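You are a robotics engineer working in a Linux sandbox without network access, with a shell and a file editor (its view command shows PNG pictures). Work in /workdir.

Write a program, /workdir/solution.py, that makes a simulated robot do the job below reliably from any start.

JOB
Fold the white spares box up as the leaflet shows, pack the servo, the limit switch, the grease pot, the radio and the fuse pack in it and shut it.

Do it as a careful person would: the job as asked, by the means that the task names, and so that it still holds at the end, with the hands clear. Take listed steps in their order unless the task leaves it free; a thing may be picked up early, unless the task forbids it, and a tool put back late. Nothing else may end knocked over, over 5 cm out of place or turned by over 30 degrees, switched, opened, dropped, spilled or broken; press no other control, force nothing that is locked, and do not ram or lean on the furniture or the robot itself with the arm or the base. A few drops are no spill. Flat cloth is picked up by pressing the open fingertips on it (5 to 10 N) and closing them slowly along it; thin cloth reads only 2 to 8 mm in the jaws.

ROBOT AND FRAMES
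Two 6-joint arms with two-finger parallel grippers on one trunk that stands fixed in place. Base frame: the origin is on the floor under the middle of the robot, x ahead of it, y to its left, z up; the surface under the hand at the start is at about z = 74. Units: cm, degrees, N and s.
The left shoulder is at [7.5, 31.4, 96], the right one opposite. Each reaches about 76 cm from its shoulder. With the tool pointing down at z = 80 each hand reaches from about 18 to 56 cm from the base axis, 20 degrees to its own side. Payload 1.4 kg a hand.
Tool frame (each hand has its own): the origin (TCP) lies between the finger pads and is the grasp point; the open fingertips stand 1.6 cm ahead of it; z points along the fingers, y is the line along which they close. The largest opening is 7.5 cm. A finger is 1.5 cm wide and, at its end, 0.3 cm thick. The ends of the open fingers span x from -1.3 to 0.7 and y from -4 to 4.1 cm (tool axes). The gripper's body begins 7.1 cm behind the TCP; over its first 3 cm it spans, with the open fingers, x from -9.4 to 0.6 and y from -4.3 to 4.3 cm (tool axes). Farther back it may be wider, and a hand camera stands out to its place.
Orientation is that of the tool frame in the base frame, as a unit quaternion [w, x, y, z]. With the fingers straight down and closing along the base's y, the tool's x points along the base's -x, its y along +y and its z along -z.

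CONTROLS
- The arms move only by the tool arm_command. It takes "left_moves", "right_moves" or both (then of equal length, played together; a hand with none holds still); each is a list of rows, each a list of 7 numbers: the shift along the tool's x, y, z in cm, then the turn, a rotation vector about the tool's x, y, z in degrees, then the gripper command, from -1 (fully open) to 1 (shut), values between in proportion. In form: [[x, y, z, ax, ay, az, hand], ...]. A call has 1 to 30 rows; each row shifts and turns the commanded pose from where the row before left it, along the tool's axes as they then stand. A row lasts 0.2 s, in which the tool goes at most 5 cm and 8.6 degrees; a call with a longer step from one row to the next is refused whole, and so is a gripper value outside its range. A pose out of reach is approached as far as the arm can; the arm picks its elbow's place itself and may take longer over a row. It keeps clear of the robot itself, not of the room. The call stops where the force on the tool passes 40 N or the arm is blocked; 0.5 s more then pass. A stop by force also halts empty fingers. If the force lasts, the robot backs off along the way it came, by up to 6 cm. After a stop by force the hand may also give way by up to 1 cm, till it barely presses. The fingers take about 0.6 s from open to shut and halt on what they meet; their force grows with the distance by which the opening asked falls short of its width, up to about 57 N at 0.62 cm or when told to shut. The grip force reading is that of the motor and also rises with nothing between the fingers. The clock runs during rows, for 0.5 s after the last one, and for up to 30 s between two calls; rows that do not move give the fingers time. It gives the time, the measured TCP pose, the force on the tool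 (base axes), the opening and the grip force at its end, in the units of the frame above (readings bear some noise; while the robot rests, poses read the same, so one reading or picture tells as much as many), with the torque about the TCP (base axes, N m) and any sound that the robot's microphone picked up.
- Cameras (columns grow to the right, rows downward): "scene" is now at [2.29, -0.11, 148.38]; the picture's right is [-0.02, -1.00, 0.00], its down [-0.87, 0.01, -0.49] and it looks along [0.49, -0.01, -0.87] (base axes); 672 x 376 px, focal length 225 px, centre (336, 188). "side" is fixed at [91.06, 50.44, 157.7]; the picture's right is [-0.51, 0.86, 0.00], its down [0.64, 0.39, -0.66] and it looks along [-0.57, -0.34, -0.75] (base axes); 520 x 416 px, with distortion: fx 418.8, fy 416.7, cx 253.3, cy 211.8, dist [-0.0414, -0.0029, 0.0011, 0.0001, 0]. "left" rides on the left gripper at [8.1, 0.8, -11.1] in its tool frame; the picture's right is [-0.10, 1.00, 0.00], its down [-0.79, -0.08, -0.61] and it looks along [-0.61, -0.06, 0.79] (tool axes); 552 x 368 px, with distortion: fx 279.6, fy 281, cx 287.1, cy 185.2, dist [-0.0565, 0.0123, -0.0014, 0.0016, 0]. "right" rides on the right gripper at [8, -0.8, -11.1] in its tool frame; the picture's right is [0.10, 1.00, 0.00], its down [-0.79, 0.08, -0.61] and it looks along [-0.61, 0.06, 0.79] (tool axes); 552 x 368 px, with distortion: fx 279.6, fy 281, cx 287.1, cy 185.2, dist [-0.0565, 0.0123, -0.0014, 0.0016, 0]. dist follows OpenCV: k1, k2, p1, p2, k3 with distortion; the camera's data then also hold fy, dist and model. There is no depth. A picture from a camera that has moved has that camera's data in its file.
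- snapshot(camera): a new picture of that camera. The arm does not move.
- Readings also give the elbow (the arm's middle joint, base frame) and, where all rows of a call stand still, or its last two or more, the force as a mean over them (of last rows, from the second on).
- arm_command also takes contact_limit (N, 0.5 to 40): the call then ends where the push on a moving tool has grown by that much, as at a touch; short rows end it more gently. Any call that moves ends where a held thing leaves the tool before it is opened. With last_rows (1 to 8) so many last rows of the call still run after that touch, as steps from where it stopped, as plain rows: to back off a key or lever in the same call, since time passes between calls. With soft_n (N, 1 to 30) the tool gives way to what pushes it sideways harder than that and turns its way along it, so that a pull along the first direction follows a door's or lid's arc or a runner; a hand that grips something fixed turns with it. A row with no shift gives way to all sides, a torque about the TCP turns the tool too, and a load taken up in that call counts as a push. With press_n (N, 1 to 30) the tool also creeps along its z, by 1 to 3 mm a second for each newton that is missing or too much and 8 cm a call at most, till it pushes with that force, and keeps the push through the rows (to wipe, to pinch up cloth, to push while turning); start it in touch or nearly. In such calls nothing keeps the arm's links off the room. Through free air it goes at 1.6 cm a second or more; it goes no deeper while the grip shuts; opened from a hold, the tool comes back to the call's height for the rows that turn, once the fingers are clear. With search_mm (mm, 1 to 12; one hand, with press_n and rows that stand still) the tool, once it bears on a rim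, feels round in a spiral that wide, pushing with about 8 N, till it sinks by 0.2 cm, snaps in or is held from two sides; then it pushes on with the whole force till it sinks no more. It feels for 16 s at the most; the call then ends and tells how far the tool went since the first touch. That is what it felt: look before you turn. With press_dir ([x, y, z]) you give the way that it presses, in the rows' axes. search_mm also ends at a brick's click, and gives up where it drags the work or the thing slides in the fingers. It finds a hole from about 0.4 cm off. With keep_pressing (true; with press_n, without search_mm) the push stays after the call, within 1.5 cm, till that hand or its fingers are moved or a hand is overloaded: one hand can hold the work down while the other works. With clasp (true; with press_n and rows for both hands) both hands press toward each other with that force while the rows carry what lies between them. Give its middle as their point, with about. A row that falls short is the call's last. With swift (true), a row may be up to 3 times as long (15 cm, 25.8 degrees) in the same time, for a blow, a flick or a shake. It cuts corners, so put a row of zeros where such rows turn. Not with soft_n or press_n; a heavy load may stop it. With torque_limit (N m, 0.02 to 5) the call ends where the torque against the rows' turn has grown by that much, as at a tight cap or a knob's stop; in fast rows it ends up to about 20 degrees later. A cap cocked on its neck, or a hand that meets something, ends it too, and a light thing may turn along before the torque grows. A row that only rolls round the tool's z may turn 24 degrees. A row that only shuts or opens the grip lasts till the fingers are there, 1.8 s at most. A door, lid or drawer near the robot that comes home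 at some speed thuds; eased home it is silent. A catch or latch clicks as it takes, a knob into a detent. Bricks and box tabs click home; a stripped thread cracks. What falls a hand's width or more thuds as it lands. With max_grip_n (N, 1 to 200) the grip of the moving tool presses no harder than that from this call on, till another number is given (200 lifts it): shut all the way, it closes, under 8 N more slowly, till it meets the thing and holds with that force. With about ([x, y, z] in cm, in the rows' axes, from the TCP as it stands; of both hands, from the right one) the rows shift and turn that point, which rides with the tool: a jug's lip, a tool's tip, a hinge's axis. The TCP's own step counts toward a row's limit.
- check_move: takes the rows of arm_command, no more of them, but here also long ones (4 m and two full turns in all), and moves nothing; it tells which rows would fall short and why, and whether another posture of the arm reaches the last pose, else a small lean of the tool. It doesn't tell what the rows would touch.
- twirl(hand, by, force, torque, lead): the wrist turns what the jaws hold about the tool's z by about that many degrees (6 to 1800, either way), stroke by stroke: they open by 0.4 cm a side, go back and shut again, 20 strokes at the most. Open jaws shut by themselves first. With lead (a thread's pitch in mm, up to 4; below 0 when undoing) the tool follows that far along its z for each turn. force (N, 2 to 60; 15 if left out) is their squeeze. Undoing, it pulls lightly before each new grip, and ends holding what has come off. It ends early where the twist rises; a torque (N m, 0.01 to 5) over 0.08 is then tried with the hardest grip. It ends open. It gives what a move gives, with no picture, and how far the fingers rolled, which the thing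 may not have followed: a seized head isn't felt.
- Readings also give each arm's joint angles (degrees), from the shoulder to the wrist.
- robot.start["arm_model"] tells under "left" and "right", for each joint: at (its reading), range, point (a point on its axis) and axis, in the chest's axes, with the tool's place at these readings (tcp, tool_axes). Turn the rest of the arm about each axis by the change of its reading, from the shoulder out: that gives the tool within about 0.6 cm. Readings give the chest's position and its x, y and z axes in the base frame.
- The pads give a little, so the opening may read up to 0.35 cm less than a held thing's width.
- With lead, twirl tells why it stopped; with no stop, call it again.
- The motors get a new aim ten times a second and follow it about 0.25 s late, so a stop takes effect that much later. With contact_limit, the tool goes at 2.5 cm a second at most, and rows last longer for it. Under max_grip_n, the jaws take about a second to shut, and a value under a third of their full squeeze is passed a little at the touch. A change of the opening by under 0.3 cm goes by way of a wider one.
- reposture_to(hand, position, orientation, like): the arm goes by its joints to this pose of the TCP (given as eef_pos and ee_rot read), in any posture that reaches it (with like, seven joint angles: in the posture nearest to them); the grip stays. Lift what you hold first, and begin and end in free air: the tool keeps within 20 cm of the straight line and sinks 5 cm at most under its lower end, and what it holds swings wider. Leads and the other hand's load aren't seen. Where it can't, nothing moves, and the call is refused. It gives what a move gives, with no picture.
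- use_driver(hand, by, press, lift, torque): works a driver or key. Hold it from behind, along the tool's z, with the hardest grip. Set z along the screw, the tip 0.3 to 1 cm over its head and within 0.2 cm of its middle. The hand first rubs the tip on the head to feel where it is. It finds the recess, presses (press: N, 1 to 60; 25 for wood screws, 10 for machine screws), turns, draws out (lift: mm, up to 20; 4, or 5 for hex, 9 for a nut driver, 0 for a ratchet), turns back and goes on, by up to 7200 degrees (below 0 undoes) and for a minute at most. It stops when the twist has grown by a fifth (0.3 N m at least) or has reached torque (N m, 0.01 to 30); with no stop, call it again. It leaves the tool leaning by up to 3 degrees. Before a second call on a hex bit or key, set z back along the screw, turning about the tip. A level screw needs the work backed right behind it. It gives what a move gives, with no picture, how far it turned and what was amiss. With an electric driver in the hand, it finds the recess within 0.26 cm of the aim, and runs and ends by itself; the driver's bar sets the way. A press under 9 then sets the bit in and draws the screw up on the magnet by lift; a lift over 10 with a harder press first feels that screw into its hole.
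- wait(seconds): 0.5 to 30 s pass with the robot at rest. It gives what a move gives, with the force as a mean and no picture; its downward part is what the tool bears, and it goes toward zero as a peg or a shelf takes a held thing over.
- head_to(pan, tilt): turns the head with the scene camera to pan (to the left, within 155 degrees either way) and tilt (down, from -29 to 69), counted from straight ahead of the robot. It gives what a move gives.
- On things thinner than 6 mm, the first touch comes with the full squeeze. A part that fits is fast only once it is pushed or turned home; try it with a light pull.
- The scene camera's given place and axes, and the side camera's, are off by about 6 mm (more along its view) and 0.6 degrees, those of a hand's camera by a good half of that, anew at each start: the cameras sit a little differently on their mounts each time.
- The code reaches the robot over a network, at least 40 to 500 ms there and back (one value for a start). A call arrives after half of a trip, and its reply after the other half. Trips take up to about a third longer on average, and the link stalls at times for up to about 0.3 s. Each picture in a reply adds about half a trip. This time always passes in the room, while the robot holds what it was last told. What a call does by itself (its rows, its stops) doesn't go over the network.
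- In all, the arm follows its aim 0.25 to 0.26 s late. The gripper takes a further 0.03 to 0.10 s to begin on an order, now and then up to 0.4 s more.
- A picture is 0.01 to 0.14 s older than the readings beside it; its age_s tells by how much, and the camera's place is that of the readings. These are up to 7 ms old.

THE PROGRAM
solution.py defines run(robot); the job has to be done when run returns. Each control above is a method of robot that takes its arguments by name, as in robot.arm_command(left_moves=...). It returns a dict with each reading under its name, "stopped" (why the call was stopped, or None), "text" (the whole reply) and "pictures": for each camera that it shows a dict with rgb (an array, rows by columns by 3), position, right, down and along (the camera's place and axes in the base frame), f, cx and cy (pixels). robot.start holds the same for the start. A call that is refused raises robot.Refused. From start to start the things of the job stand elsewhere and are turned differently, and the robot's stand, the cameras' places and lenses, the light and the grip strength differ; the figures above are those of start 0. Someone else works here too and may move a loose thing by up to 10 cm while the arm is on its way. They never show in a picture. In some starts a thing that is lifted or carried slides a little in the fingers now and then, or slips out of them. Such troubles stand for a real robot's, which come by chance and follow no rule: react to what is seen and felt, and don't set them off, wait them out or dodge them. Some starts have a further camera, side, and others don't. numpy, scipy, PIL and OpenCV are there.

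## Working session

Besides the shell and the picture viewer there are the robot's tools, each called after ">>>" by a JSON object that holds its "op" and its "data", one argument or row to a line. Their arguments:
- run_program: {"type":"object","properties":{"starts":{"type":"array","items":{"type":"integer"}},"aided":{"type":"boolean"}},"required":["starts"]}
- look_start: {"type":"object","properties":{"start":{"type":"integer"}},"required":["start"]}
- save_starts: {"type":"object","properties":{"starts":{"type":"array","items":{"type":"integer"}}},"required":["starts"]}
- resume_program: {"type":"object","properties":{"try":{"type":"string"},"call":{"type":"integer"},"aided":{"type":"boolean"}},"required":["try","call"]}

Start 0 reads:
time: 0.0
left_eef_pos: [29.35, 56.5, 95.24]
left_ee_rot: [0.0, -0.004, 1.0, 0.004]
left_wrist_force: [-0.8, 0.6, -0.2]
left_wrist_torque: [0.01, 0.03, -0.01]
left_width: 7.49
left_gripper_force: 0.2
left_joint angles: [-43.6, 24.7, 0.0, 80.7, 74.2, 90.3, -43.1]
left_elbow: [15.55, 38.84, 120.05]
right_eef_pos: [28.18, -43.0, 100.14]
right_ee_rot: [-0.001, 0.004, 1.0, -0.002]
right_wrist_force: [0.5, 0.5, -0.2]
right_wrist_torque: [-0.01, 0.03, -0.01]
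right_width: 7.5
right_gripper_force: 0.1
right_joint angles: [-26.0, 5.3, 0.0, 94.2, 80.5, 90.3, -25.5]
right_elbow: [10.02, -31.91, 122.28]
chest position: [0.0, -0.01, 96.0]
chest axes: [[1.0, 0.0004, 0.0], [-0.0004, 1.0, 0.0], [0.0, 0.0, 1.0]]
head pan, tilt: [-1.0, 60.6]
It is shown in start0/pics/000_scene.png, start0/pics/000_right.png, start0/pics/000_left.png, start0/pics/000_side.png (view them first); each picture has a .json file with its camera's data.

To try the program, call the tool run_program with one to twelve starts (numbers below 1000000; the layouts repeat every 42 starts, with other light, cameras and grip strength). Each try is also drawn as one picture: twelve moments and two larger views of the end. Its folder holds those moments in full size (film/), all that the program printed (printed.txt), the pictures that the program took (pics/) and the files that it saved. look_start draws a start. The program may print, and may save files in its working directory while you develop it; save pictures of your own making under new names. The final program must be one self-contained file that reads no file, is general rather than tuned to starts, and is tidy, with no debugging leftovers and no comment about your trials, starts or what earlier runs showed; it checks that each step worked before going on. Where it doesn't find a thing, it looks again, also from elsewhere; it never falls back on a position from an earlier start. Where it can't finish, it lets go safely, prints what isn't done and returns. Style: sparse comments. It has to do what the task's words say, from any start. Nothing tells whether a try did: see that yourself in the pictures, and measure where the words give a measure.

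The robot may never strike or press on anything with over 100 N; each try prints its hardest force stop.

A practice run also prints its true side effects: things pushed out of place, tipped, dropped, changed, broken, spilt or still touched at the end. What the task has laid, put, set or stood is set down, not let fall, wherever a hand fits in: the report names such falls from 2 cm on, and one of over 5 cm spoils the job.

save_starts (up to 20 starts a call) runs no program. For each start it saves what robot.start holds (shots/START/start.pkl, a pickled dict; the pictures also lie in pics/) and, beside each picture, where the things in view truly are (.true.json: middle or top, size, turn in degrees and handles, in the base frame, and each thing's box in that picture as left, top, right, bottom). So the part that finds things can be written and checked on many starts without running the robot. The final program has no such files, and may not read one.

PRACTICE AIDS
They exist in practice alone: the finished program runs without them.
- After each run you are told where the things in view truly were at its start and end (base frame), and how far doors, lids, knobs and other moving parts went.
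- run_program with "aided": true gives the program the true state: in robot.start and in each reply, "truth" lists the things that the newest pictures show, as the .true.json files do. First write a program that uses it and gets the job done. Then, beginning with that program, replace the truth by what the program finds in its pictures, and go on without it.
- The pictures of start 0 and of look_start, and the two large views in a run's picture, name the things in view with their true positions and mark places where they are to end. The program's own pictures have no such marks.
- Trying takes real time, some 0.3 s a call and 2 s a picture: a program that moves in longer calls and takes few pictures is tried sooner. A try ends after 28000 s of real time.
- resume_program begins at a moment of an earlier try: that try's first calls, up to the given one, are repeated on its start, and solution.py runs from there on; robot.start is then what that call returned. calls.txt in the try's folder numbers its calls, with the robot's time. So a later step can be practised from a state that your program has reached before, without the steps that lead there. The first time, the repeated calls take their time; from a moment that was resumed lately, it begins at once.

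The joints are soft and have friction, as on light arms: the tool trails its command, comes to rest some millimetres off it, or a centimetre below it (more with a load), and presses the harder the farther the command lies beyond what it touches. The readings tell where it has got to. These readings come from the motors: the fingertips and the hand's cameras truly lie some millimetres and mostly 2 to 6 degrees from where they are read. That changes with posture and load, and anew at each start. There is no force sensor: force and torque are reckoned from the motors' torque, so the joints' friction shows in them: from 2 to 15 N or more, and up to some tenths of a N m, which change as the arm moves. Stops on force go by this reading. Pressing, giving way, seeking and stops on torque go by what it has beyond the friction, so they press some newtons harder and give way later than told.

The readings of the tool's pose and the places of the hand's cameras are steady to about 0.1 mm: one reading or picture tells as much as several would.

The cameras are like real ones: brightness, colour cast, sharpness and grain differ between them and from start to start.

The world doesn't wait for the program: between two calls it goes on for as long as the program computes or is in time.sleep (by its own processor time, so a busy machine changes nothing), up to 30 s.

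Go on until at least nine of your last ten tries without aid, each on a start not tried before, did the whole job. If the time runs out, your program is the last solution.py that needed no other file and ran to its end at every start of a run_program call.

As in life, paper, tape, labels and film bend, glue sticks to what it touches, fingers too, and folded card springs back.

```bash
cd /workdir; ls -laR . | head -60; nproc; free -g; python3 -c "import numpy, scipy, cv2, PIL; print(numpy.__version__, scipy.__version__, cv2.__version__, PIL.__version__)"; python3 --version; pip list 2>/dev/null
```

```text
.:
total 16
drwxr-xr-x  4 agent agent 4096 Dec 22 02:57 .
drwxr-xr-x 22 root  root  4096 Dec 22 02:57 ..
drwxr-xr-x  2 agent agent 4096 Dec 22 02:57 pics
drwxr-xr-x  3 agent agent 4096 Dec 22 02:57 start0

./pics:
total 8
drwxr-xr-x 2 agent agent 4096 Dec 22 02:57 .
drwxr-xr-x 4 agent agent 4096 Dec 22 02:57 ..

./start0:
total 12
drwxr-xr-x 3 agent agent 4096 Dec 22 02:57 .
drwxr-xr-x 4 agent agent 4096 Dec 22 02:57 ..
drwxr-xr-x 2 agent agent 4096 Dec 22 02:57 pics

./start0/pics:
total 1128
drwxr-xr-x 2 agent agent   4096 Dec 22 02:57 .
drwxr-xr-x 3 agent agent   4096 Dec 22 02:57 ..
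-rw-r--r-- 1 agent agent    273 Jan  1  1970 000_left.json
-rw-r--r-- 1 agent agent 222863 Jan  1  1970 000_left.png
-rw-r--r-- 1 agent agent    275 Jan  1  1970 000_right.json
-rw-r--r-- 1 agent agent 271790 Jan  1  1970 000_right.png
-rw-r--r-- 1 agent agent    192 Jan  1  1970 000_scene.json
-rw-r--r-- 1 agent agent 320765 Jan  1  1970 000_scene.png
-rw-r--r-- 1 agent agent    271 Jan  1  1970 000_side.json
-rw-r--r-- 1 agent agent 305677 Jan  1  1970 000_side.png
2
               total        used        free      shared  buff/cache   available
Mem:               3           0           3           0           0           3
Swap:              0           0           0
2.3.5 1.16.1 4.12.0 12.3.0
Python 3.13.15
```

View /workdir/start0/pics/000_scene.png

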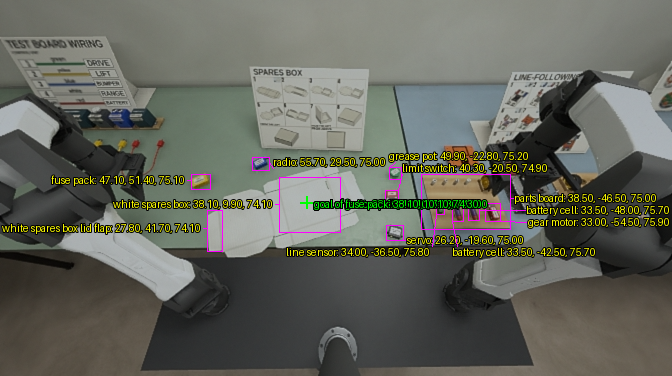

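View /workdir/start0/pics/000_right.png

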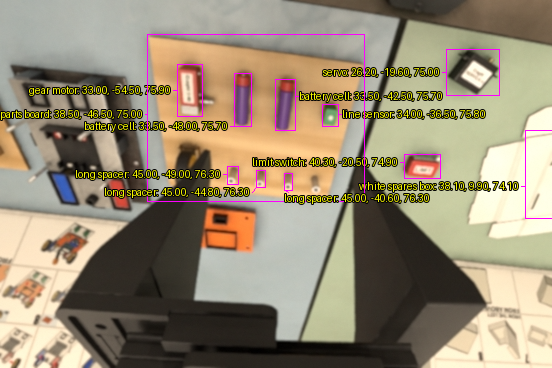

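View /workdir/start0/pics/000_left.png

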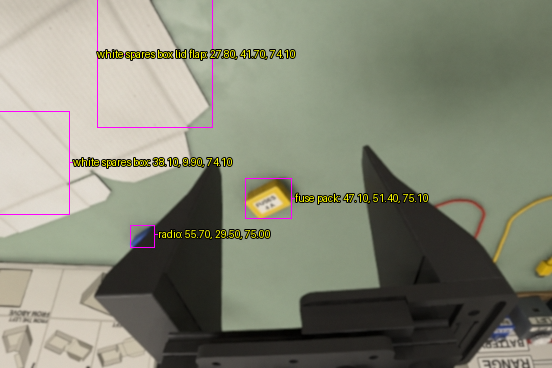

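View /workdir/start0/pics/000_side.png

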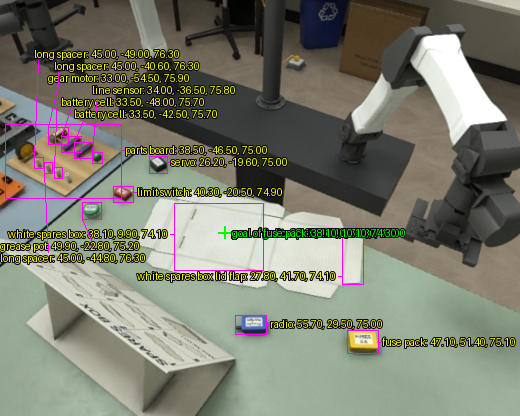

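>>> {"op": "save_starts", "data": {
  "starts": [0,1,2,3,4,5,6,7,8,9,10,11,12,13,14,15,16,17,18,19]
}}

```text
shots/0: start.pkl, pics/000_scene.true.json, pics/000_right.true.json, pics/000_left.true.json, pics/000_side.true.json
shots/1: start.pkl, pics/000_scene.true.json, pics/000_right.true.json, pics/000_left.true.json, pics/000_side.true.json
shots/2: start.pkl, pics/000_scene.true.json, pics/000_right.true.json, pics/000_left.true.json, pics/000_side.true.json
shots/3: start.pkl, pics/000_scene.true.json, pics/000_right.true.json, pics/000_left.true.json, pics/000_side.true.json
shots/4: start.pkl, pics/000_scene.true.json, pics/000_right.true.json, pics/000_left.true.json, pics/000_side.true.json
shots/5: start.pkl, pics/000_scene.true.json, pics/000_right.true.json, pics/000_left.true.json, pics/000_side.true.json
shots/6: start.pkl, pics/000_scene.true.json, pics/000_right.true.json, pics/000_left.true.json, pics/000_side.true.json
shots/7: start.pkl, pics/000_scene.true.json, pics/000_right.true.json, pics/000_left.true.json, pics/000_side.true.json
shots/8: start.pkl, pics/000_scene.true.json, pics/000_right.true.json, pics/000_left.true.json, pics/000_side.true.json
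shots/9: start.pkl, pics/000_scene.true.json, pics/000_right.true.json, pics/000_left.true.json, pics/000_side.true.json
shots/10: start.pkl, pics/000_scene.true.json, pics/000_right.true.json, pics/000_left.true.json, pics/000_side.true.json
shots/11: start.pkl, pics/000_scene.true.json, pics/000_right.true.json, pics/000_left.true.json, pics/000_side.true.json
shots/12: start.pkl, pics/000_scene.true.json, pics/000_right.true.json, pics/000_left.true.json, pics/000_side.true.json
shots/13: start.pkl, pics/000_scene.true.json, pics/000_right.true.json, pics/000_left.true.json, pics/000_side.true.json
shots/14: start.pkl, pics/000_scene.true.json, pics/000_right.true.json, pics/000_left.true.json, pics/000_side.true.json
shots/15: start.pkl, pics/000_scene.true.json, pics/000_right.true.json, pics/000_left.true.json, pics/000_side.true.json
shots/16: start.pkl, pics/000_scene.true.json, pics/000_right.true.json, pics/000_left.true.json, pics/000_side.true.json
shots/17: start.pkl, pics/000_scene.true.json, pics/000_right.true.json, pics/000_left.true.json, pics/000_side.true.json
shots/18: start.pkl, pics/000_scene.true.json, pics/000_right.true.json, pics/000_left.true.json, pics/000_side.true.json
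shots/19: start.pkl, pics/000_scene.true.json, pics/000_right.true.json, pics/000_left.true.json, pics/000_side.true.json
```

```bash
cd /workdir; cat start0/pics/*.json; echo; ls -R . | head -60
```

```text
{"position": [21.29, 57.18, 106.44], "right": [0.088, 0.9961, 0.008], "down": [0.7867, -0.0745, 0.6128], "along": [0.611, -0.0477, -0.7902], "f": 279.6, "cx": 287.1, "cy": 185.2, "fy": 281.0, "dist": [-0.0565, 0.0123, -0.0014, 0.0016, 0], "model": "radial", "age_s": 0.024}{"position": [20.23, -43.71, 111.32], "right": [-0.0898, 0.996, -0.0042], "down": [0.7888, 0.0738, 0.6103], "along": [0.608, 0.0515, -0.7922], "f": 279.6, "cx": 287.1, "cy": 185.2, "fy": 281.0, "dist": [-0.0565, 0.0123, -0.0014, 0.0016, 0], "model": "radial", "age_s": 0.021}{"position": [2.29, -0.11, 148.38], "right": [-0.0164, -0.9999, 0.0], "down": [-0.871, 0.0143, -0.491], "along": [0.491, -0.008, -0.8711], "f": 225.4, "cx": 336.0, "cy": 188.0, "age_s": 0.043}{"position": [91.06, 50.44, 157.7], "right": [-0.5137, 0.858, 0.0], "down": [0.644, 0.3855, -0.6608], "along": [-0.567, -0.3394, -0.7506], "f": 418.8, "cx": 253.3, "cy": 211.8, "fy": 416.7, "dist": [-0.0414, -0.0029, 0.0011, 0.0001, 0], "model": "radial", "age_s": 0.082}
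.:
pics
shots
start0

./pics:

./shots:
0
1
10
11
12
13
14
15
16
17
18
19
2
3
4
5
6
7
8
9

./shots/0:
pics
start.pkl

./shots/0/pics:
000_left.json
000_left.png
000_left.true.json
000_right.json
000_right.png
000_right.true.json
000_scene.json
000_scene.png
000_scene.true.json
000_side.json
000_side.png
000_side.true.json

./shots/1:
pics
start.pkl

./shots/1/pics:
000_left.json
000_left.png
000_left.true.json
000_right.json
000_right.png
000_right.true.json
000_scene.json
000_scene.png
```

>>> {"op": "save_starts", "data": {
  "starts": [20,21,22,23,24,25,26,27,28,29]
}}

```text
shots/20: start.pkl, pics/000_scene.true.json, pics/000_right.true.json, pics/000_left.true.json, pics/000_side.true.json
shots/21: start.pkl, pics/000_scene.true.json, pics/000_right.true.json, pics/000_left.true.json, pics/000_side.true.json
shots/22: start.pkl, pics/000_scene.true.json, pics/000_right.true.json, pics/000_left.true.json, pics/000_side.true.json
shots/23: start.pkl, pics/000_scene.true.json, pics/000_right.true.json, pics/000_left.true.json, pics/000_side.true.json
shots/24: start.pkl, pics/000_scene.true.json, pics/000_right.true.json, pics/000_left.true.json, pics/000_side.true.json
shots/25: start.pkl, pics/000_scene.true.json, pics/000_right.true.json, pics/000_left.true.json, pics/000_side.true.json
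shots/26: start.pkl, pics/000_scene.true.json, pics/000_right.true.json, pics/000_left.true.json, pics/000_side.true.json
shots/27: start.pkl, pics/000_scene.true.json, pics/000_right.true.json, pics/000_left.true.json, pics/000_side.true.json
shots/28: start.pkl, pics/000_scene.true.json, pics/000_right.true.json, pics/000_left.true.json, pics/000_side.true.json
shots/29: start.pkl, pics/000_scene.true.json, pics/000_right.true.json, pics/000_left.true.json, pics/000_side.true.json
```

```bash
cd /workdir; cat shots/0/pics/000_scene.true.json; echo; python3 -c "
import pickle
s=pickle.load(open('shots/0/start.pkl','rb'))
for k,v in s.items():
    if k=='pictures':
        for c,p in v.items(): print(c,{kk:(vv if kk!='rgb' else vv.shape) for kk,vv in p.items()})
    else: print(k,':',v)
"
mkdir -p v; python3 -c "
from PIL import Image
im=Image.open('shots/0/pics/000_scene.png'); im.crop((150,40,480,280)).resize((1320,960),Image.LANCZOS).save('v/a.png')
im=Image.open('shots/0/pics/000_side.png'); im.resize((1300,1040),Image.LANCZOS).save('v/b.png')
"
```

```text
{"time_s": 0.0, "things": [{"name": "white spares box", "centre": [38.1, 9.9, 74.1], "size": [17.3, 18.3, 0.3], "yaw": 18.0, "tilt": 0, "foot_top_z": [74.0, 74.3], "box": [279, 177, 340, 232]}, {"name": "servo", "centre": [26.2, -19.6, 75.0], "size": [5.4, 4.1, 2.0], "yaw": 72.0, "tilt": 0, "foot_top_z": [74.0, 76.0], "box": [386, 225, 403, 240]}, {"name": "white spares box inside", "top": [38.1, 10.1, 74.3], "size": [14.6, 14.6], "yaw": 18.0}, {"name": "limit switch", "centre": [40.3, -20.5, 74.9], "size": [4.2, 3.5, 1.8], "yaw": 91.0, "tilt": 0, "foot_top_z": [74.0, 75.8], "box": [385, 190, 398, 201]}, {"name": "grease pot", "centre": [49.9, -22.8, 75.2], "size": [4.2, 4.2, 2.4], "yaw": -59.0, "tilt": 0, "foot_top_z":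 [74.0, 76.4], "box": [389, 167, 401, 179]}, {"name": "radio", "centre": [55.7, 29.5, 75.0], "size": [6.6, 3.4, 2.0], "yaw": -58.0, "tilt": 0, "foot_top_z": [74.0, 76.0], "box": [252, 157, 269, 170]}, {"name": "fuse pack", "centre": [47.1, 51.4, 75.1], "size": [5.4, 3.6, 2.2], "yaw": 119.0, "tilt": 0, "foot_top_z": [74.0, 76.2], "box": [191, 174, 210, 189]}, {"name": "battery cell", "centre": [33.5, -42.5, 75.7], "size": [1.8, 6.4, 1.8], "yaw": -90.0, "tilt": 0, "foot_top_z": [74.8, 76.6], "box": [452, 202, 463, 221]}, {"name": "white spares box lid flap", "centre": [27.8, 41.7, 74.1], "handles": [[27.4, 42.9, 74.1]], "moves": "turns", "axis": [0.95, 0.31, 0.0], "pivot": [28.4, 39.7, 74.1], "now": 0.0, "shut_open": [90.0, 0.0], "box": [207, 210, 222, 251]}, {"name": "battery cell", "centre": [33.5, -48.0, 75.7], "size": [1.8, 6.4, 1.8], "yaw": -90.0, "tilt": 0, "foot_top_z": [74.8, 76.6], "box": [468, 202, 479, 220]}, {"name": "line sensor", "centre": [34.0, -36.5, 75.8], "size": [1.5, 2.1, 2.0], "yaw": -90.0, "tilt": 0, "foot_top_z": [74.8, 76.8], "box": [436, 206, 444, 214]}, {"name": "gear motor", "centre": [33.0, -54.5, 75.9], "size": [2.1, 5.5, 2.2], "yaw": -90.0, "tilt": 0, "foot_top_z": [74.8, 77.0], "box": [485, 203, 500, 221]}, {"name": "parts board", "centre": [38.5, -46.5, 75.0], "size": [26.0, 22.0, 2.1], "yaw": -90.0, "tilt": 0, "foot_top_z": [74.0, 76.1], "box": [421, 174, 510, 229]}, {"name": "long spacer", "centre": [45.0, -44.8, 76.3], "size": [1.2, 1.2, 3.0], "yaw": -90.0, "tilt": 0, "foot_top_z": [74.8, 77.8]}, {"name": "long spacer", "centre": [45.0, -40.6, 76.3], "size": [1.2, 1.2, 3.0], "yaw": -90.0, "tilt": 0, "foot_top_z": [74.8, 77.8]}, {"name": "long spacer", "centre": [45.0, -49.0, 76.3], "size": [1.2, 1.2, 3.0], "yaw": -90.0, "tilt": 0, "foot_top_z":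 [74.8, 77.8]}]}
stopped : None
text : time: 0.0
left_eef_pos: [29.35, 56.5, 95.24]
left_ee_rot: [0.0, -0.004, 1.0, 0.004]
left_wrist_force: [-0.8, 0.6, -0.2]
left_wrist_torque: [0.01, 0.03, -0.01]
left_width: 7.49
left_gripper_force: 0.2
left_joint angles: [-43.6, 24.7, 0.0, 80.7, 74.2, 90.3, -43.1]
left_elbow: [15.55, 38.84, 120.05]
right_eef_pos: [28.18, -43.0, 100.14]
right_ee_rot: [-0.001, 0.004, 1.0, -0.002]
right_wrist_force: [0.5, 0.5, -0.2]
right_wrist_torque: [-0.01, 0.03, -0.01]
right_width: 7.5
right_gripper_force: 0.1
right_joint angles: [-26.0, 5.3, 0.0, 94.2, 80.5, 90.3, -25.5]
right_elbow: [10.02, -31.91, 122.28]
chest position: [0.0, -0.01, 96.0]
chest axes: [[1.0, 0.0004, 0.0], [-0.0004, 1.0, 0.0], [0.0, 0.0, 1.0]]
head pan, tilt: [-1.0, 60.6]
time : 0.0
left_eef_pos : [29.35, 56.5, 95.24]
left_ee_rot : [0.0, -0.004, 1.0, 0.004]
left_wrist_force : [-0.8, 0.6, -0.2]
left_wrist_torque : [0.01, 0.03, -0.01]
left_width : 7.49
left_gripper_force : 0.2
left_joint angles : [-43.6, 24.7, 0.0, 80.7, 74.2, 90.3, -43.1]
left_elbow : [15.55, 38.84, 120.05]
right_eef_pos : [28.18, -43.0, 100.14]
right_ee_rot : [-0.001, 0.004, 1.0, -0.002]
right_wrist_force : [0.5, 0.5, -0.2]
right_wrist_torque : [-0.01, 0.03, -0.01]
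right_width : 7.5
right_gripper_force : 0.1
right_joint angles : [-26.0, 5.3, 0.0, 94.2, 80.5, 90.3, -25.5]
right_elbow : [10.02, -31.91, 122.28]
chest position : [0.0, -0.01, 96.0]
chest axes : [[1.0, 0.0004, 0.0], [-0.0004, 1.0, 0.0], [0.0, 0.0, 1.0]]
head pan, tilt : [-1.0, 60.6]
scene {'position': array([ 2.2900e+00, -1.1000e-01,  1.4838e+02]), 'right': array([-0.0164, -0.9999,  0.    ]), 'down': array([-0.871 ,  0.0143, -0.491 ]), 'along': array([ 0.491 , -0.008 , -0.8711]), 'f': 225.4, 'cx': 336.0, 'cy': 188.0, 'age_s': 0.043, 'rgb': (376, 672, 3)}
right {'position': array([ 20.23, -43.71, 111.32]), 'right': array([-0.0898,  0.996 , -0.0042]), 'down': array([0.7888, 0.0738, 0.6103]), 'along': array([ 0.608 ,  0.0515, -0.7922]), 'f': 279.6, 'cx': 287.1, 'cy': 185.2, 'fy': 281.0, 'dist': array([-0.0565,  0.0123, -0.0014,  0.0016,  0.    ]), 'model': 'radial', 'age_s': 0.021, 'rgb': (368, 552, 3)}
left {'position': array([ 21.29,  57.18, 106.44]), 'right': array([0.088 , 0.9961, 0.008 ]), 'down': array([ 0.7867, -0.0745,  0.6128]), 'along': array([ 0.611 , -0.0477, -0.7902]), 'f': 279.6, 'cx': 287.1, 'cy': 185.2, 'fy': 281.0, 'dist': array([-0.0565,  0.0123, -0.0014,  0.0016,  0.    ]), 'model': 'radial', 'age_s': 0.024, 'rgb': (368, 552, 3)}
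side {'position': array([ 91.06,  50.44, 157.7 ]), 'right': array([-0.5137,  0.858 ,  0.    ]), 'down': array([ 0.644 ,  0.3855, -0.6608]), 'along': array([-0.567 , -0.3394, -0.7506]), 'f': 418.8, 'cx': 253.3, 'cy': 211.8, 'fy': 416.7, 'dist': array([-0.0414, -0.0029,  0.0011,  0.0001,  0.    ]), 'model': 'radial', 'age_s': 0.082, 'rgb': (416, 520, 3)}
arm_model : {'left': {'at': [-43.57, 24.67, 0.0, 80.75, 74.21, 90.34, -43.11], 'range': [[-148.0, 173.0], [-88.0, 118.0], [0.0, 0.0], [2.0, 175.0], [-88.0, 88.0], [2.0, 178.0], [-118.0, 118.0]], 'point': [[6.0, 30.0, -4.09], [7.45, 31.38, 0.0], [7.45, 31.38, 0.0], [15.44, 38.97, 23.99], [33.71, 56.35, 23.26], [36.6, 59.11, 15.89], [33.74, 56.41, 12.33]], 'axis': [[0.0, 0.0, -1.0], [-0.6892, 0.7246, 0.0], [0.0, 0.0, 0.0], [-0.6892, 0.7246, 0.0], [-0.6892, 0.7246, 0.0], [0.7246, 0.6892, 0.0065], [-0.0007, -0.0087, 1.0]], 'slides': [False, False, False, False, False, False, False], 'tcp': [29.35, 56.49, -0.77], 'tool_axes': [[-1.0, -0.008, -0.0007], [-0.008, 0.9999, 0.0087], [0.0007, 0.0087, -1.0]]}, 'right': {'at': [-25.98, 5.34, 0.0, 94.17, 80.53, 90.28, -25.45], 'range': [[-148.0, 173.0], [-88.0, 118.0], [0.0, 0.0], [2.0, 175.0], [-88.0, 88.0], [2.0, 178.0], [-118.0, 118.0]], 'point': [[6.0, -30.0, -4.09], [7.8, -30.87, 0.0], [7.8, -30.87, 0.0], [10.01, -31.95, 26.29], [32.62, -42.97, 28.16], [36.17, -44.7, 20.76], [32.61, -42.99, 17.23]], 'axis': [[0.0, 0.0, 1.0], [0.4381, 0.8989, 0.0], [0.0, 0.0, 0.0], [0.4381, 0.8989, 0.0], [0.4381, 0.8989, 0.0], [-0.8989, 0.4381, 0.0006], [-0.0026, -0.0041, -1.0]], 'slides': [False, False, False, False, False, False, False], 'tcp': [28.17, -43.0, 4.14], 'tool_axes': [[-1.0, 0.0093, 0.0026], [0.0093, 1.0, -0.0041], [-0.0026, -0.0041, -1.0]]}}
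```

View /workdir/v/a.png

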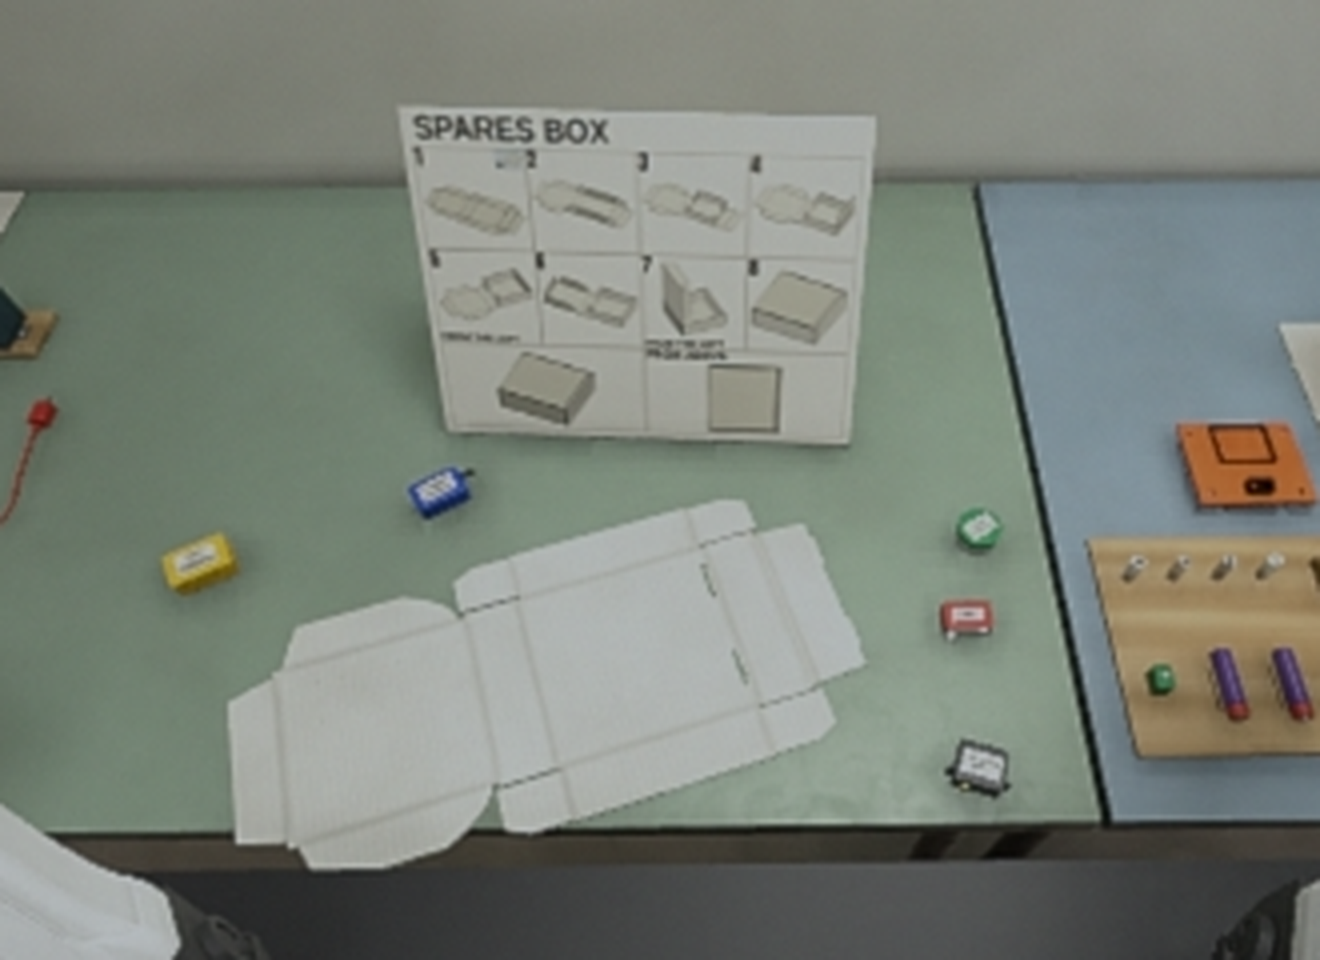

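View /workdir/v/b.png

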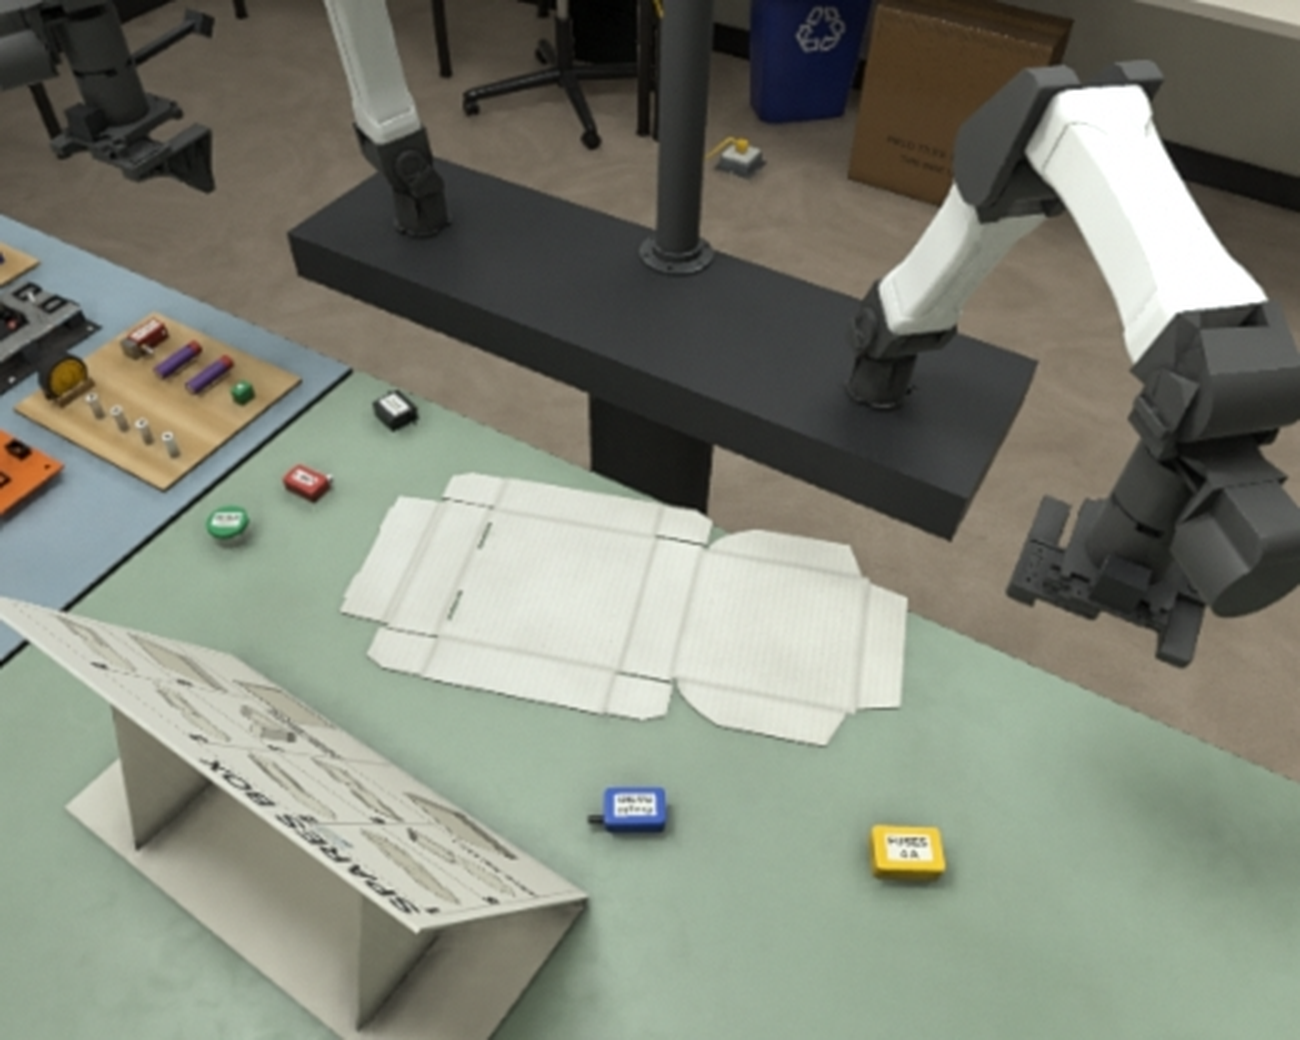

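>>> {"op": "save_starts", "data": {
  "starts": [30,31,32,33,34,35,36,37,38,39,40,41]
}}

```text
shots/30: start.pkl, pics/000_scene.true.json, pics/000_right.true.json, pics/000_left.true.json, pics/000_side.true.json
shots/31: start.pkl, pics/000_scene.true.json, pics/000_right.true.json, pics/000_left.true.json, pics/000_side.true.json
shots/32: start.pkl, pics/000_scene.true.json, pics/000_right.true.json, pics/000_left.true.json, pics/000_side.true.json
shots/33: start.pkl, pics/000_scene.true.json, pics/000_right.true.json, pics/000_left.true.json, pics/000_side.true.json
shots/34: start.pkl, pics/000_scene.true.json, pics/000_right.true.json, pics/000_left.true.json, pics/000_side.true.json
shots/35: start.pkl, pics/000_scene.true.json, pics/000_right.true.json, pics/000_left.true.json, pics/000_side.true.json
shots/36: start.pkl, pics/000_scene.true.json, pics/000_right.true.json, pics/000_left.true.json, pics/000_side.true.json
shots/37: start.pkl, pics/000_scene.true.json, pics/000_right.true.json, pics/000_left.true.json, pics/000_side.true.json
shots/38: start.pkl, pics/000_scene.true.json, pics/000_right.true.json, pics/000_left.true.json, pics/000_side.true.json
shots/39: start.pkl, pics/000_scene.true.json, pics/000_right.true.json, pics/000_left.true.json, pics/000_side.true.json
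shots/40: start.pkl, pics/000_scene.true.json, pics/000_right.true.json, pics/000_left.true.json, pics/000_side.true.json
shots/41: start.pkl, pics/000_scene.true.json, pics/000_right.true.json, pics/000_left.true.json, pics/000_side.true.json
```

```bash
cd /workdir; cat > mont.py <<'E'
import sys
from PIL import Image, ImageDraw
def mont(files, cols, out, crop=None, scale=1.0, labels=None):
    ims=[]
    for i,f in enumerate(files):
        im=Image.open(f).convert('RGB') if isinstance(f,str) else f
        if crop: im=im.crop(crop)
        if scale!=1: im=im.resize((int(im.width*scale),int(im.height*scale)),Image.LANCZOS)
        d=ImageDraw.Draw(im); d.text((3,3),labels[i] if labels else (f[-22:] if isinstance(f,str) else ''),fill=(255,255,0))
        ims.append(im)
    w=max(i.width for i in ims);h=max(i.height for i in ims)
    rows=(len(ims)+cols-1)//cols
    M=Image.new('RGB',(w*cols,h*rows))
    for i,im in enumerate(ims): M.paste(im,((i%cols)*w,(i//cols)*h))
    M.save(out)
E
python3 -c "
from mont import *
mont([f'shots/{i}/pics/000_scene.png' for i in range(15)],3,'v/a.png',crop=(60,20,612,300),labels=[str(i) for i in range(15)])
"
python3 - <<'E'
import json,glob,os,pickle
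for i in range(30):
    T={}
    for f in glob.glob(f'shots/{i}/pics/*.true.json'):
        for t in json.load(open(f))['things']: T[t['name']]=t
    b=T['white spares box']; s=pickle.load(open(f'shots/{i}/start.pkl','rb'))
    print(i,'side' in s['pictures'],b['centre'],b['size'],b['yaw'],T['white spares box inside']['size'],T.get('white spares box lid flap',{}).get('pivot'),[ (n[:5],T[n]['centre'][:2],T[n]['yaw']) if n in T else None for n in ['servo','limit switch','grease pot','radio','fuse pack']])
E
```

```text
0 True [38.1, 9.9, 74.1] [17.3, 18.3, 0.3] 18.0 [14.6, 14.6] [28.4, 39.7, 74.1] [('servo', [26.2, -19.6], 72.0), ('limit', [40.3, -20.5], 91.0), ('greas', [49.9, -22.8], -59.0), ('radio', [55.7, 29.5], -58.0), ('fuse ', [47.1, 51.4], 119.0)]
1 True [41.6, 3.8, 74.1] [17.3, 18.3, 0.3] -12.0 [14.6, 14.6] None [('servo', [41.1, -24.3], 126.0), ('limit', [26.6, -27.6], -97.0), ('greas', [56.8, -26.8], 94.0), ('radio', [45.0, 46.7], 26.0), ('fuse ', [27.1, 35.1], -24.0)]
2 True [50.6, 4.2, 74.1] [17.3, 18.3, 0.3] 2.0 [14.6, 14.6] None [('servo', [43.4, -27.0], 23.0), ('limit', [59.2, -19.6], 27.0), ('greas', [63.2, -27.0], -1.0), ('radio', [36.3, 37.3], -31.0), ('fuse ', [54.6, 51.7], 60.0)]
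3 True [43.2, -3.5, 74.1] [17.3, 18.3, 0.3] -15.0 [14.6, 14.6] None [('servo', [33.7, -27.6], -120.0), ('limit', [65.0, -33.3], 40.0), ('greas', [57.4, -28.3], 112.0), ('radio', [43.0, 43.2], 109.0), ('fuse ', [52.2, 36.6], -133.0)]
4 True [45.6, 11.8, 74.1] [17.3, 18.3, 0.3] -12.0 [14.6, 14.6] None [('servo', [37.8, -12.6], -4.0), ('limit', [58.1, -15.7], -176.0), ('greas', [44.9, -14.1], -95.0), ('radio', [40.2, 50.7], 61.0), ('fuse ', [66.1, 46.6], -115.0)]
5 True [39.0, -6.8, 74.1] [17.3, 18.3, 0.3] -17.0 [14.6, 14.6] None [('servo', [29.0, -30.0], -58.0), ('limit', [49.2, -29.0], -99.0), ('greas', [57.0, -28.5], -71.0), ('radio', [31.9, 42.8], 162.0), ('fuse ', [41.2, 33.6], 92.0)]
6 True [48.0, -5.0, 74.1] [17.3, 18.3, 0.3] 1.0 [14.6, 14.6] [47.6, 26.4, 74.1] [('servo', [35.8, -33.9], -122.0), ('limit', [46.3, -32.3], 33.0), ('greas', [53.5, -33.1], -126.0), ('radio', [72.8, 30.9], 52.0), ('fuse ', [42.2, 41.6], 47.0)]
7 True [46.0, 3.2, 74.1] [17.3, 18.3, 0.3] 23.0 [14.6, 14.6] [33.9, 32.1, 74.1] [('servo', [42.2, -24.1], 16.0), ('limit', [49.8, -24.2], -43.0), ('greas', [63.5, -23.5], -46.0), ('radio', [39.2, 47.9], 8.0), ('fuse ', [61.1, 45.5], -174.0)]
8 True [38.2, -1.4, 74.1] [17.3, 18.3, 0.3] 8.0 [14.6, 14.6] [33.9, 29.6, 74.1] [('servo', [39.1, -28.1], -159.0), ('limit', [49.4, -25.6], -12.0), ('greas', [29.1, -28.0], -99.0), ('radio', [38.4, 48.0], 158.0), ('fuse ', [50.3, 45.1], -131.0)]
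9 True [49.1, 7.4, 74.1] [17.3, 18.3, 0.3] 33.0 [14.6, 14.6] [32.0, 33.8, 74.1] [('servo', [40.9, -19.5], 22.0), ('limit', [74.2, -16.5], -107.0), ('greas', [52.0, -18.9], 6.0), ('radio', [41.2, 50.1], 98.0), ('fuse ', [52.1, 48.2], 29.0)]
10 True [43.2, 4.8, 74.1] [17.3, 18.3, 0.3] 14.0 [14.6, 14.6] None [('servo', [34.3, -28.9], 135.0), ('limit', [36.7, -19.7], 120.0), ('greas', [43.6, -20.0], 162.0), ('radio', [52.0, 41.1], -84.0), ('fuse ', [40.7, 48.5], 166.0)]
11 True [50.7, 5.8, 74.1] [17.3, 18.3, 0.3] 16.0 [14.6, 14.6] None [('servo', [71.1, -10.7], -27.0), ('limit', [61.6, -18.4], -178.0), ('greas', [68.4, -19.6], -144.0), ('radio', [47.7, 48.2], 109.0), ('fuse ', [59.1, 56.4], -46.0)]
12 True [49.3, -11.6, 74.1] [17.3, 18.3, 0.3] -6.0 [14.6, 14.6] [52.4, 19.6, 74.1] [('servo', [36.6, -36.2], -65.0), ('limit', [47.7, -38.8], -93.0), ('greas', [53.9, -39.6], 90.0), ('radio', [33.4, 24.6], 140.0), ('fuse ', [58.5, 31.8], 79.0)]
13 True [41.7, 1.5, 74.1] [17.3, 18.3, 0.3] 18.0 [14.6, 14.6] [32.2, 31.4, 74.1] [('servo', [62.0, -21.9], 0.0), ('limit', [46.9, -24.4], -113.0), ('greas', [27.3, -25.6], -82.0), ('radio', [28.4, 48.6], -118.0), ('fuse ', [50.3, 37.4], 163.0)]
14 True [44.1, 0.1, 74.1] [17.3, 18.3, 0.3] 29.0 [14.6, 14.6] [28.7, 27.4, 74.1] [('servo', [44.3, -27.5], 101.0), ('limit', [37.2, -26.2], 54.0), ('greas', [59.6, -24.2], 173.0), ('radio', [43.4, 40.6], -144.0), ('fuse ', [54.1, 27.8], 177.0)]
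15 True [53.1, 5.9, 74.1] [17.3, 18.3, 0.3] 12.0 [14.6, 14.6] None [('servo', [38.7, -22.8], 33.0), ('limit', [51.3, -23.1], -156.0), ('greas', [40.0, -14.6], -11.0), ('radio', [35.6, 46.0], -161.0), ('fuse ', [56.0, 45.9], -175.0)]
16 True [46.1, -13.5, 74.1] [17.3, 18.3, 0.3] -5.0 [14.6, 14.6] None [('servo', [36.1, -38.1], 20.0), ('limit', [51.1, -39.9], -147.0), ('greas', [61.5, -36.3], 148.0), ('radio', [45.9, 33.0], 154.0), ('fuse ', [31.4, 23.8], -124.0)]
17 True [36.1, 8.0, 74.1] [17.3, 18.3, 0.3] 25.0 [14.6, 14.6] [22.6, 36.3, 74.1] [('servo', [31.0, -20.4], 120.0), ('limit', [38.2, -22.4], -174.0), ('greas', [56.6, -21.3], -45.0), ('radio', [32.2, 47.9], 92.0), ('fuse ', [53.7, 34.5], -25.0)]
18 True [49.5, 0.2, 74.1] [17.3, 18.3, 0.3] 2.0 [14.6, 14.6] [48.2, 31.5, 74.1] [('servo', [35.8, -25.0], -164.0), ('limit', [44.8, -31.5], -92.0), ('greas', [54.5, -25.1], 96.0), ('radio', [32.5, 45.4], -170.0), ('fuse ', [49.3, 42.9], -156.0)]
19 True [47.0, 9.5, 74.1] [17.3, 18.3, 0.3] -1.0 [14.6, 14.6] None [('servo', [36.1, -19.3], 0.0), ('limit', [58.5, -13.5], 25.0), ('greas', [35.8, -11.4], 160.0), ('radio', [32.3, 56.2], 52.0), ('fuse ', [32.1, 42.3], 21.0)]
20 True [41.8, -7.2, 74.1] [17.3, 18.3, 0.3] 32.0 [14.6, 14.6] None [('servo', [33.6, -29.7], -17.0), ('limit', [41.3, -33.2], 16.0), ('greas', [58.7, -32.5], -110.0), ('radio', [44.9, 24.6], 119.0), ('fuse ', [35.8, 35.5], -77.0)]
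21 True [40.6, 2.6, 74.1] [17.3, 18.3, 0.3] 9.0 [14.6, 14.6] [35.7, 33.5, 74.1] [('servo', [31.4, -22.6], -154.0), ('limit', [28.6, -15.0], 109.0), ('greas', [45.3, -22.3], 174.0), ('radio', [34.5, 52.6], 78.0), ('fuse ', [47.5, 52.5], -102.0)]
22 True [37.8, 5.2, 74.1] [17.3, 18.3, 0.3] -4.0 [14.6, 14.6] None [('servo', [25.3, -24.7], 125.0), ('limit', [44.4, -19.1], 58.0), ('greas', [63.1, -19.2], -148.0), ('radio', [26.9, 42.6], 96.0), ('fuse ', [42.0, 46.5], 125.0)]
23 True [46.5, 1.9, 74.1] [17.3, 18.3, 0.3] 17.0 [14.6, 14.6] [37.4, 31.9, 74.1] [('servo', [67.3, -18.6], 46.0), ('limit', [53.9, -30.4], 16.0), ('greas', [41.8, -24.3], -112.0), ('radio', [37.3, 46.6], -127.0), ('fuse ', [50.5, 40.0], 21.0)]
24 True [46.1, 6.3, 74.1] [17.3, 18.3, 0.3] -25.0 [14.6, 14.6] None [('servo', [32.6, -18.0], -75.0), ('limit', [58.7, -23.8], 101.0), ('greas', [43.0, -22.0], 132.0), ('radio', [34.8, 42.5], -151.0), ('fuse ', [51.3, 54.5], -63.0)]
25 True [36.0, 10.3, 74.1] [17.3, 18.3, 0.3] -14.0 [14.6, 14.6] None [('servo', [28.4, -16.4], -35.0), ('limit', [39.2, -17.7], 60.0), ('greas', [54.8, -19.7], -80.0), ('radio', [27.1, 40.2], -45.0), ('fuse ', [52.4, 53.0], -167.0)]
26 True [43.1, -4.0, 74.1] [17.3, 18.3, 0.3] -7.0 [14.6, 14.6] None [('servo', [27.8, -26.0], 27.0), ('limit', [62.4, -24.2], -116.0), ('greas', [41.5, -28.6], -25.0), ('radio', [26.3, 29.0], 112.0), ('fuse ', [58.0, 42.3], 165.0)]
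27 True [46.0, 4.6, 74.1] [17.3, 18.3, 0.3] -11.0 [14.6, 14.6] None [('servo', [39.8, -22.5], 46.0), ('limit', [68.5, -18.6], -12.0), ('greas', [52.2, -20.7], 38.0), ('radio', [61.8, 49.9], -7.0), ('fuse ', [39.3, 49.4], 57.0)]
28 True [40.4, -4.4, 74.1] [17.3, 18.3, 0.3] -10.0 [14.6, 14.6] [45.8, 26.5, 74.1] [('servo', [35.2, -33.4], -57.0), ('limit', [52.6, -30.1], 5.0), ('greas', [57.0, -19.9], 99.0), ('radio', [61.3, 46.7], 40.0), ('fuse ', [40.9, 50.9], -101.0)]
29 True [40.8, 9.0, 74.1] [17.3, 18.3, 0.3] 15.0 [14.6, 14.6] None [('servo', [27.8, -20.3], -95.0), ('limit', [26.6, -12.5], 29.0), ('greas', [61.1, -19.6], 35.0), ('radio', [31.4, 50.5], -21.0), ('fuse ', [46.0, 46.0], 45.0)]
```

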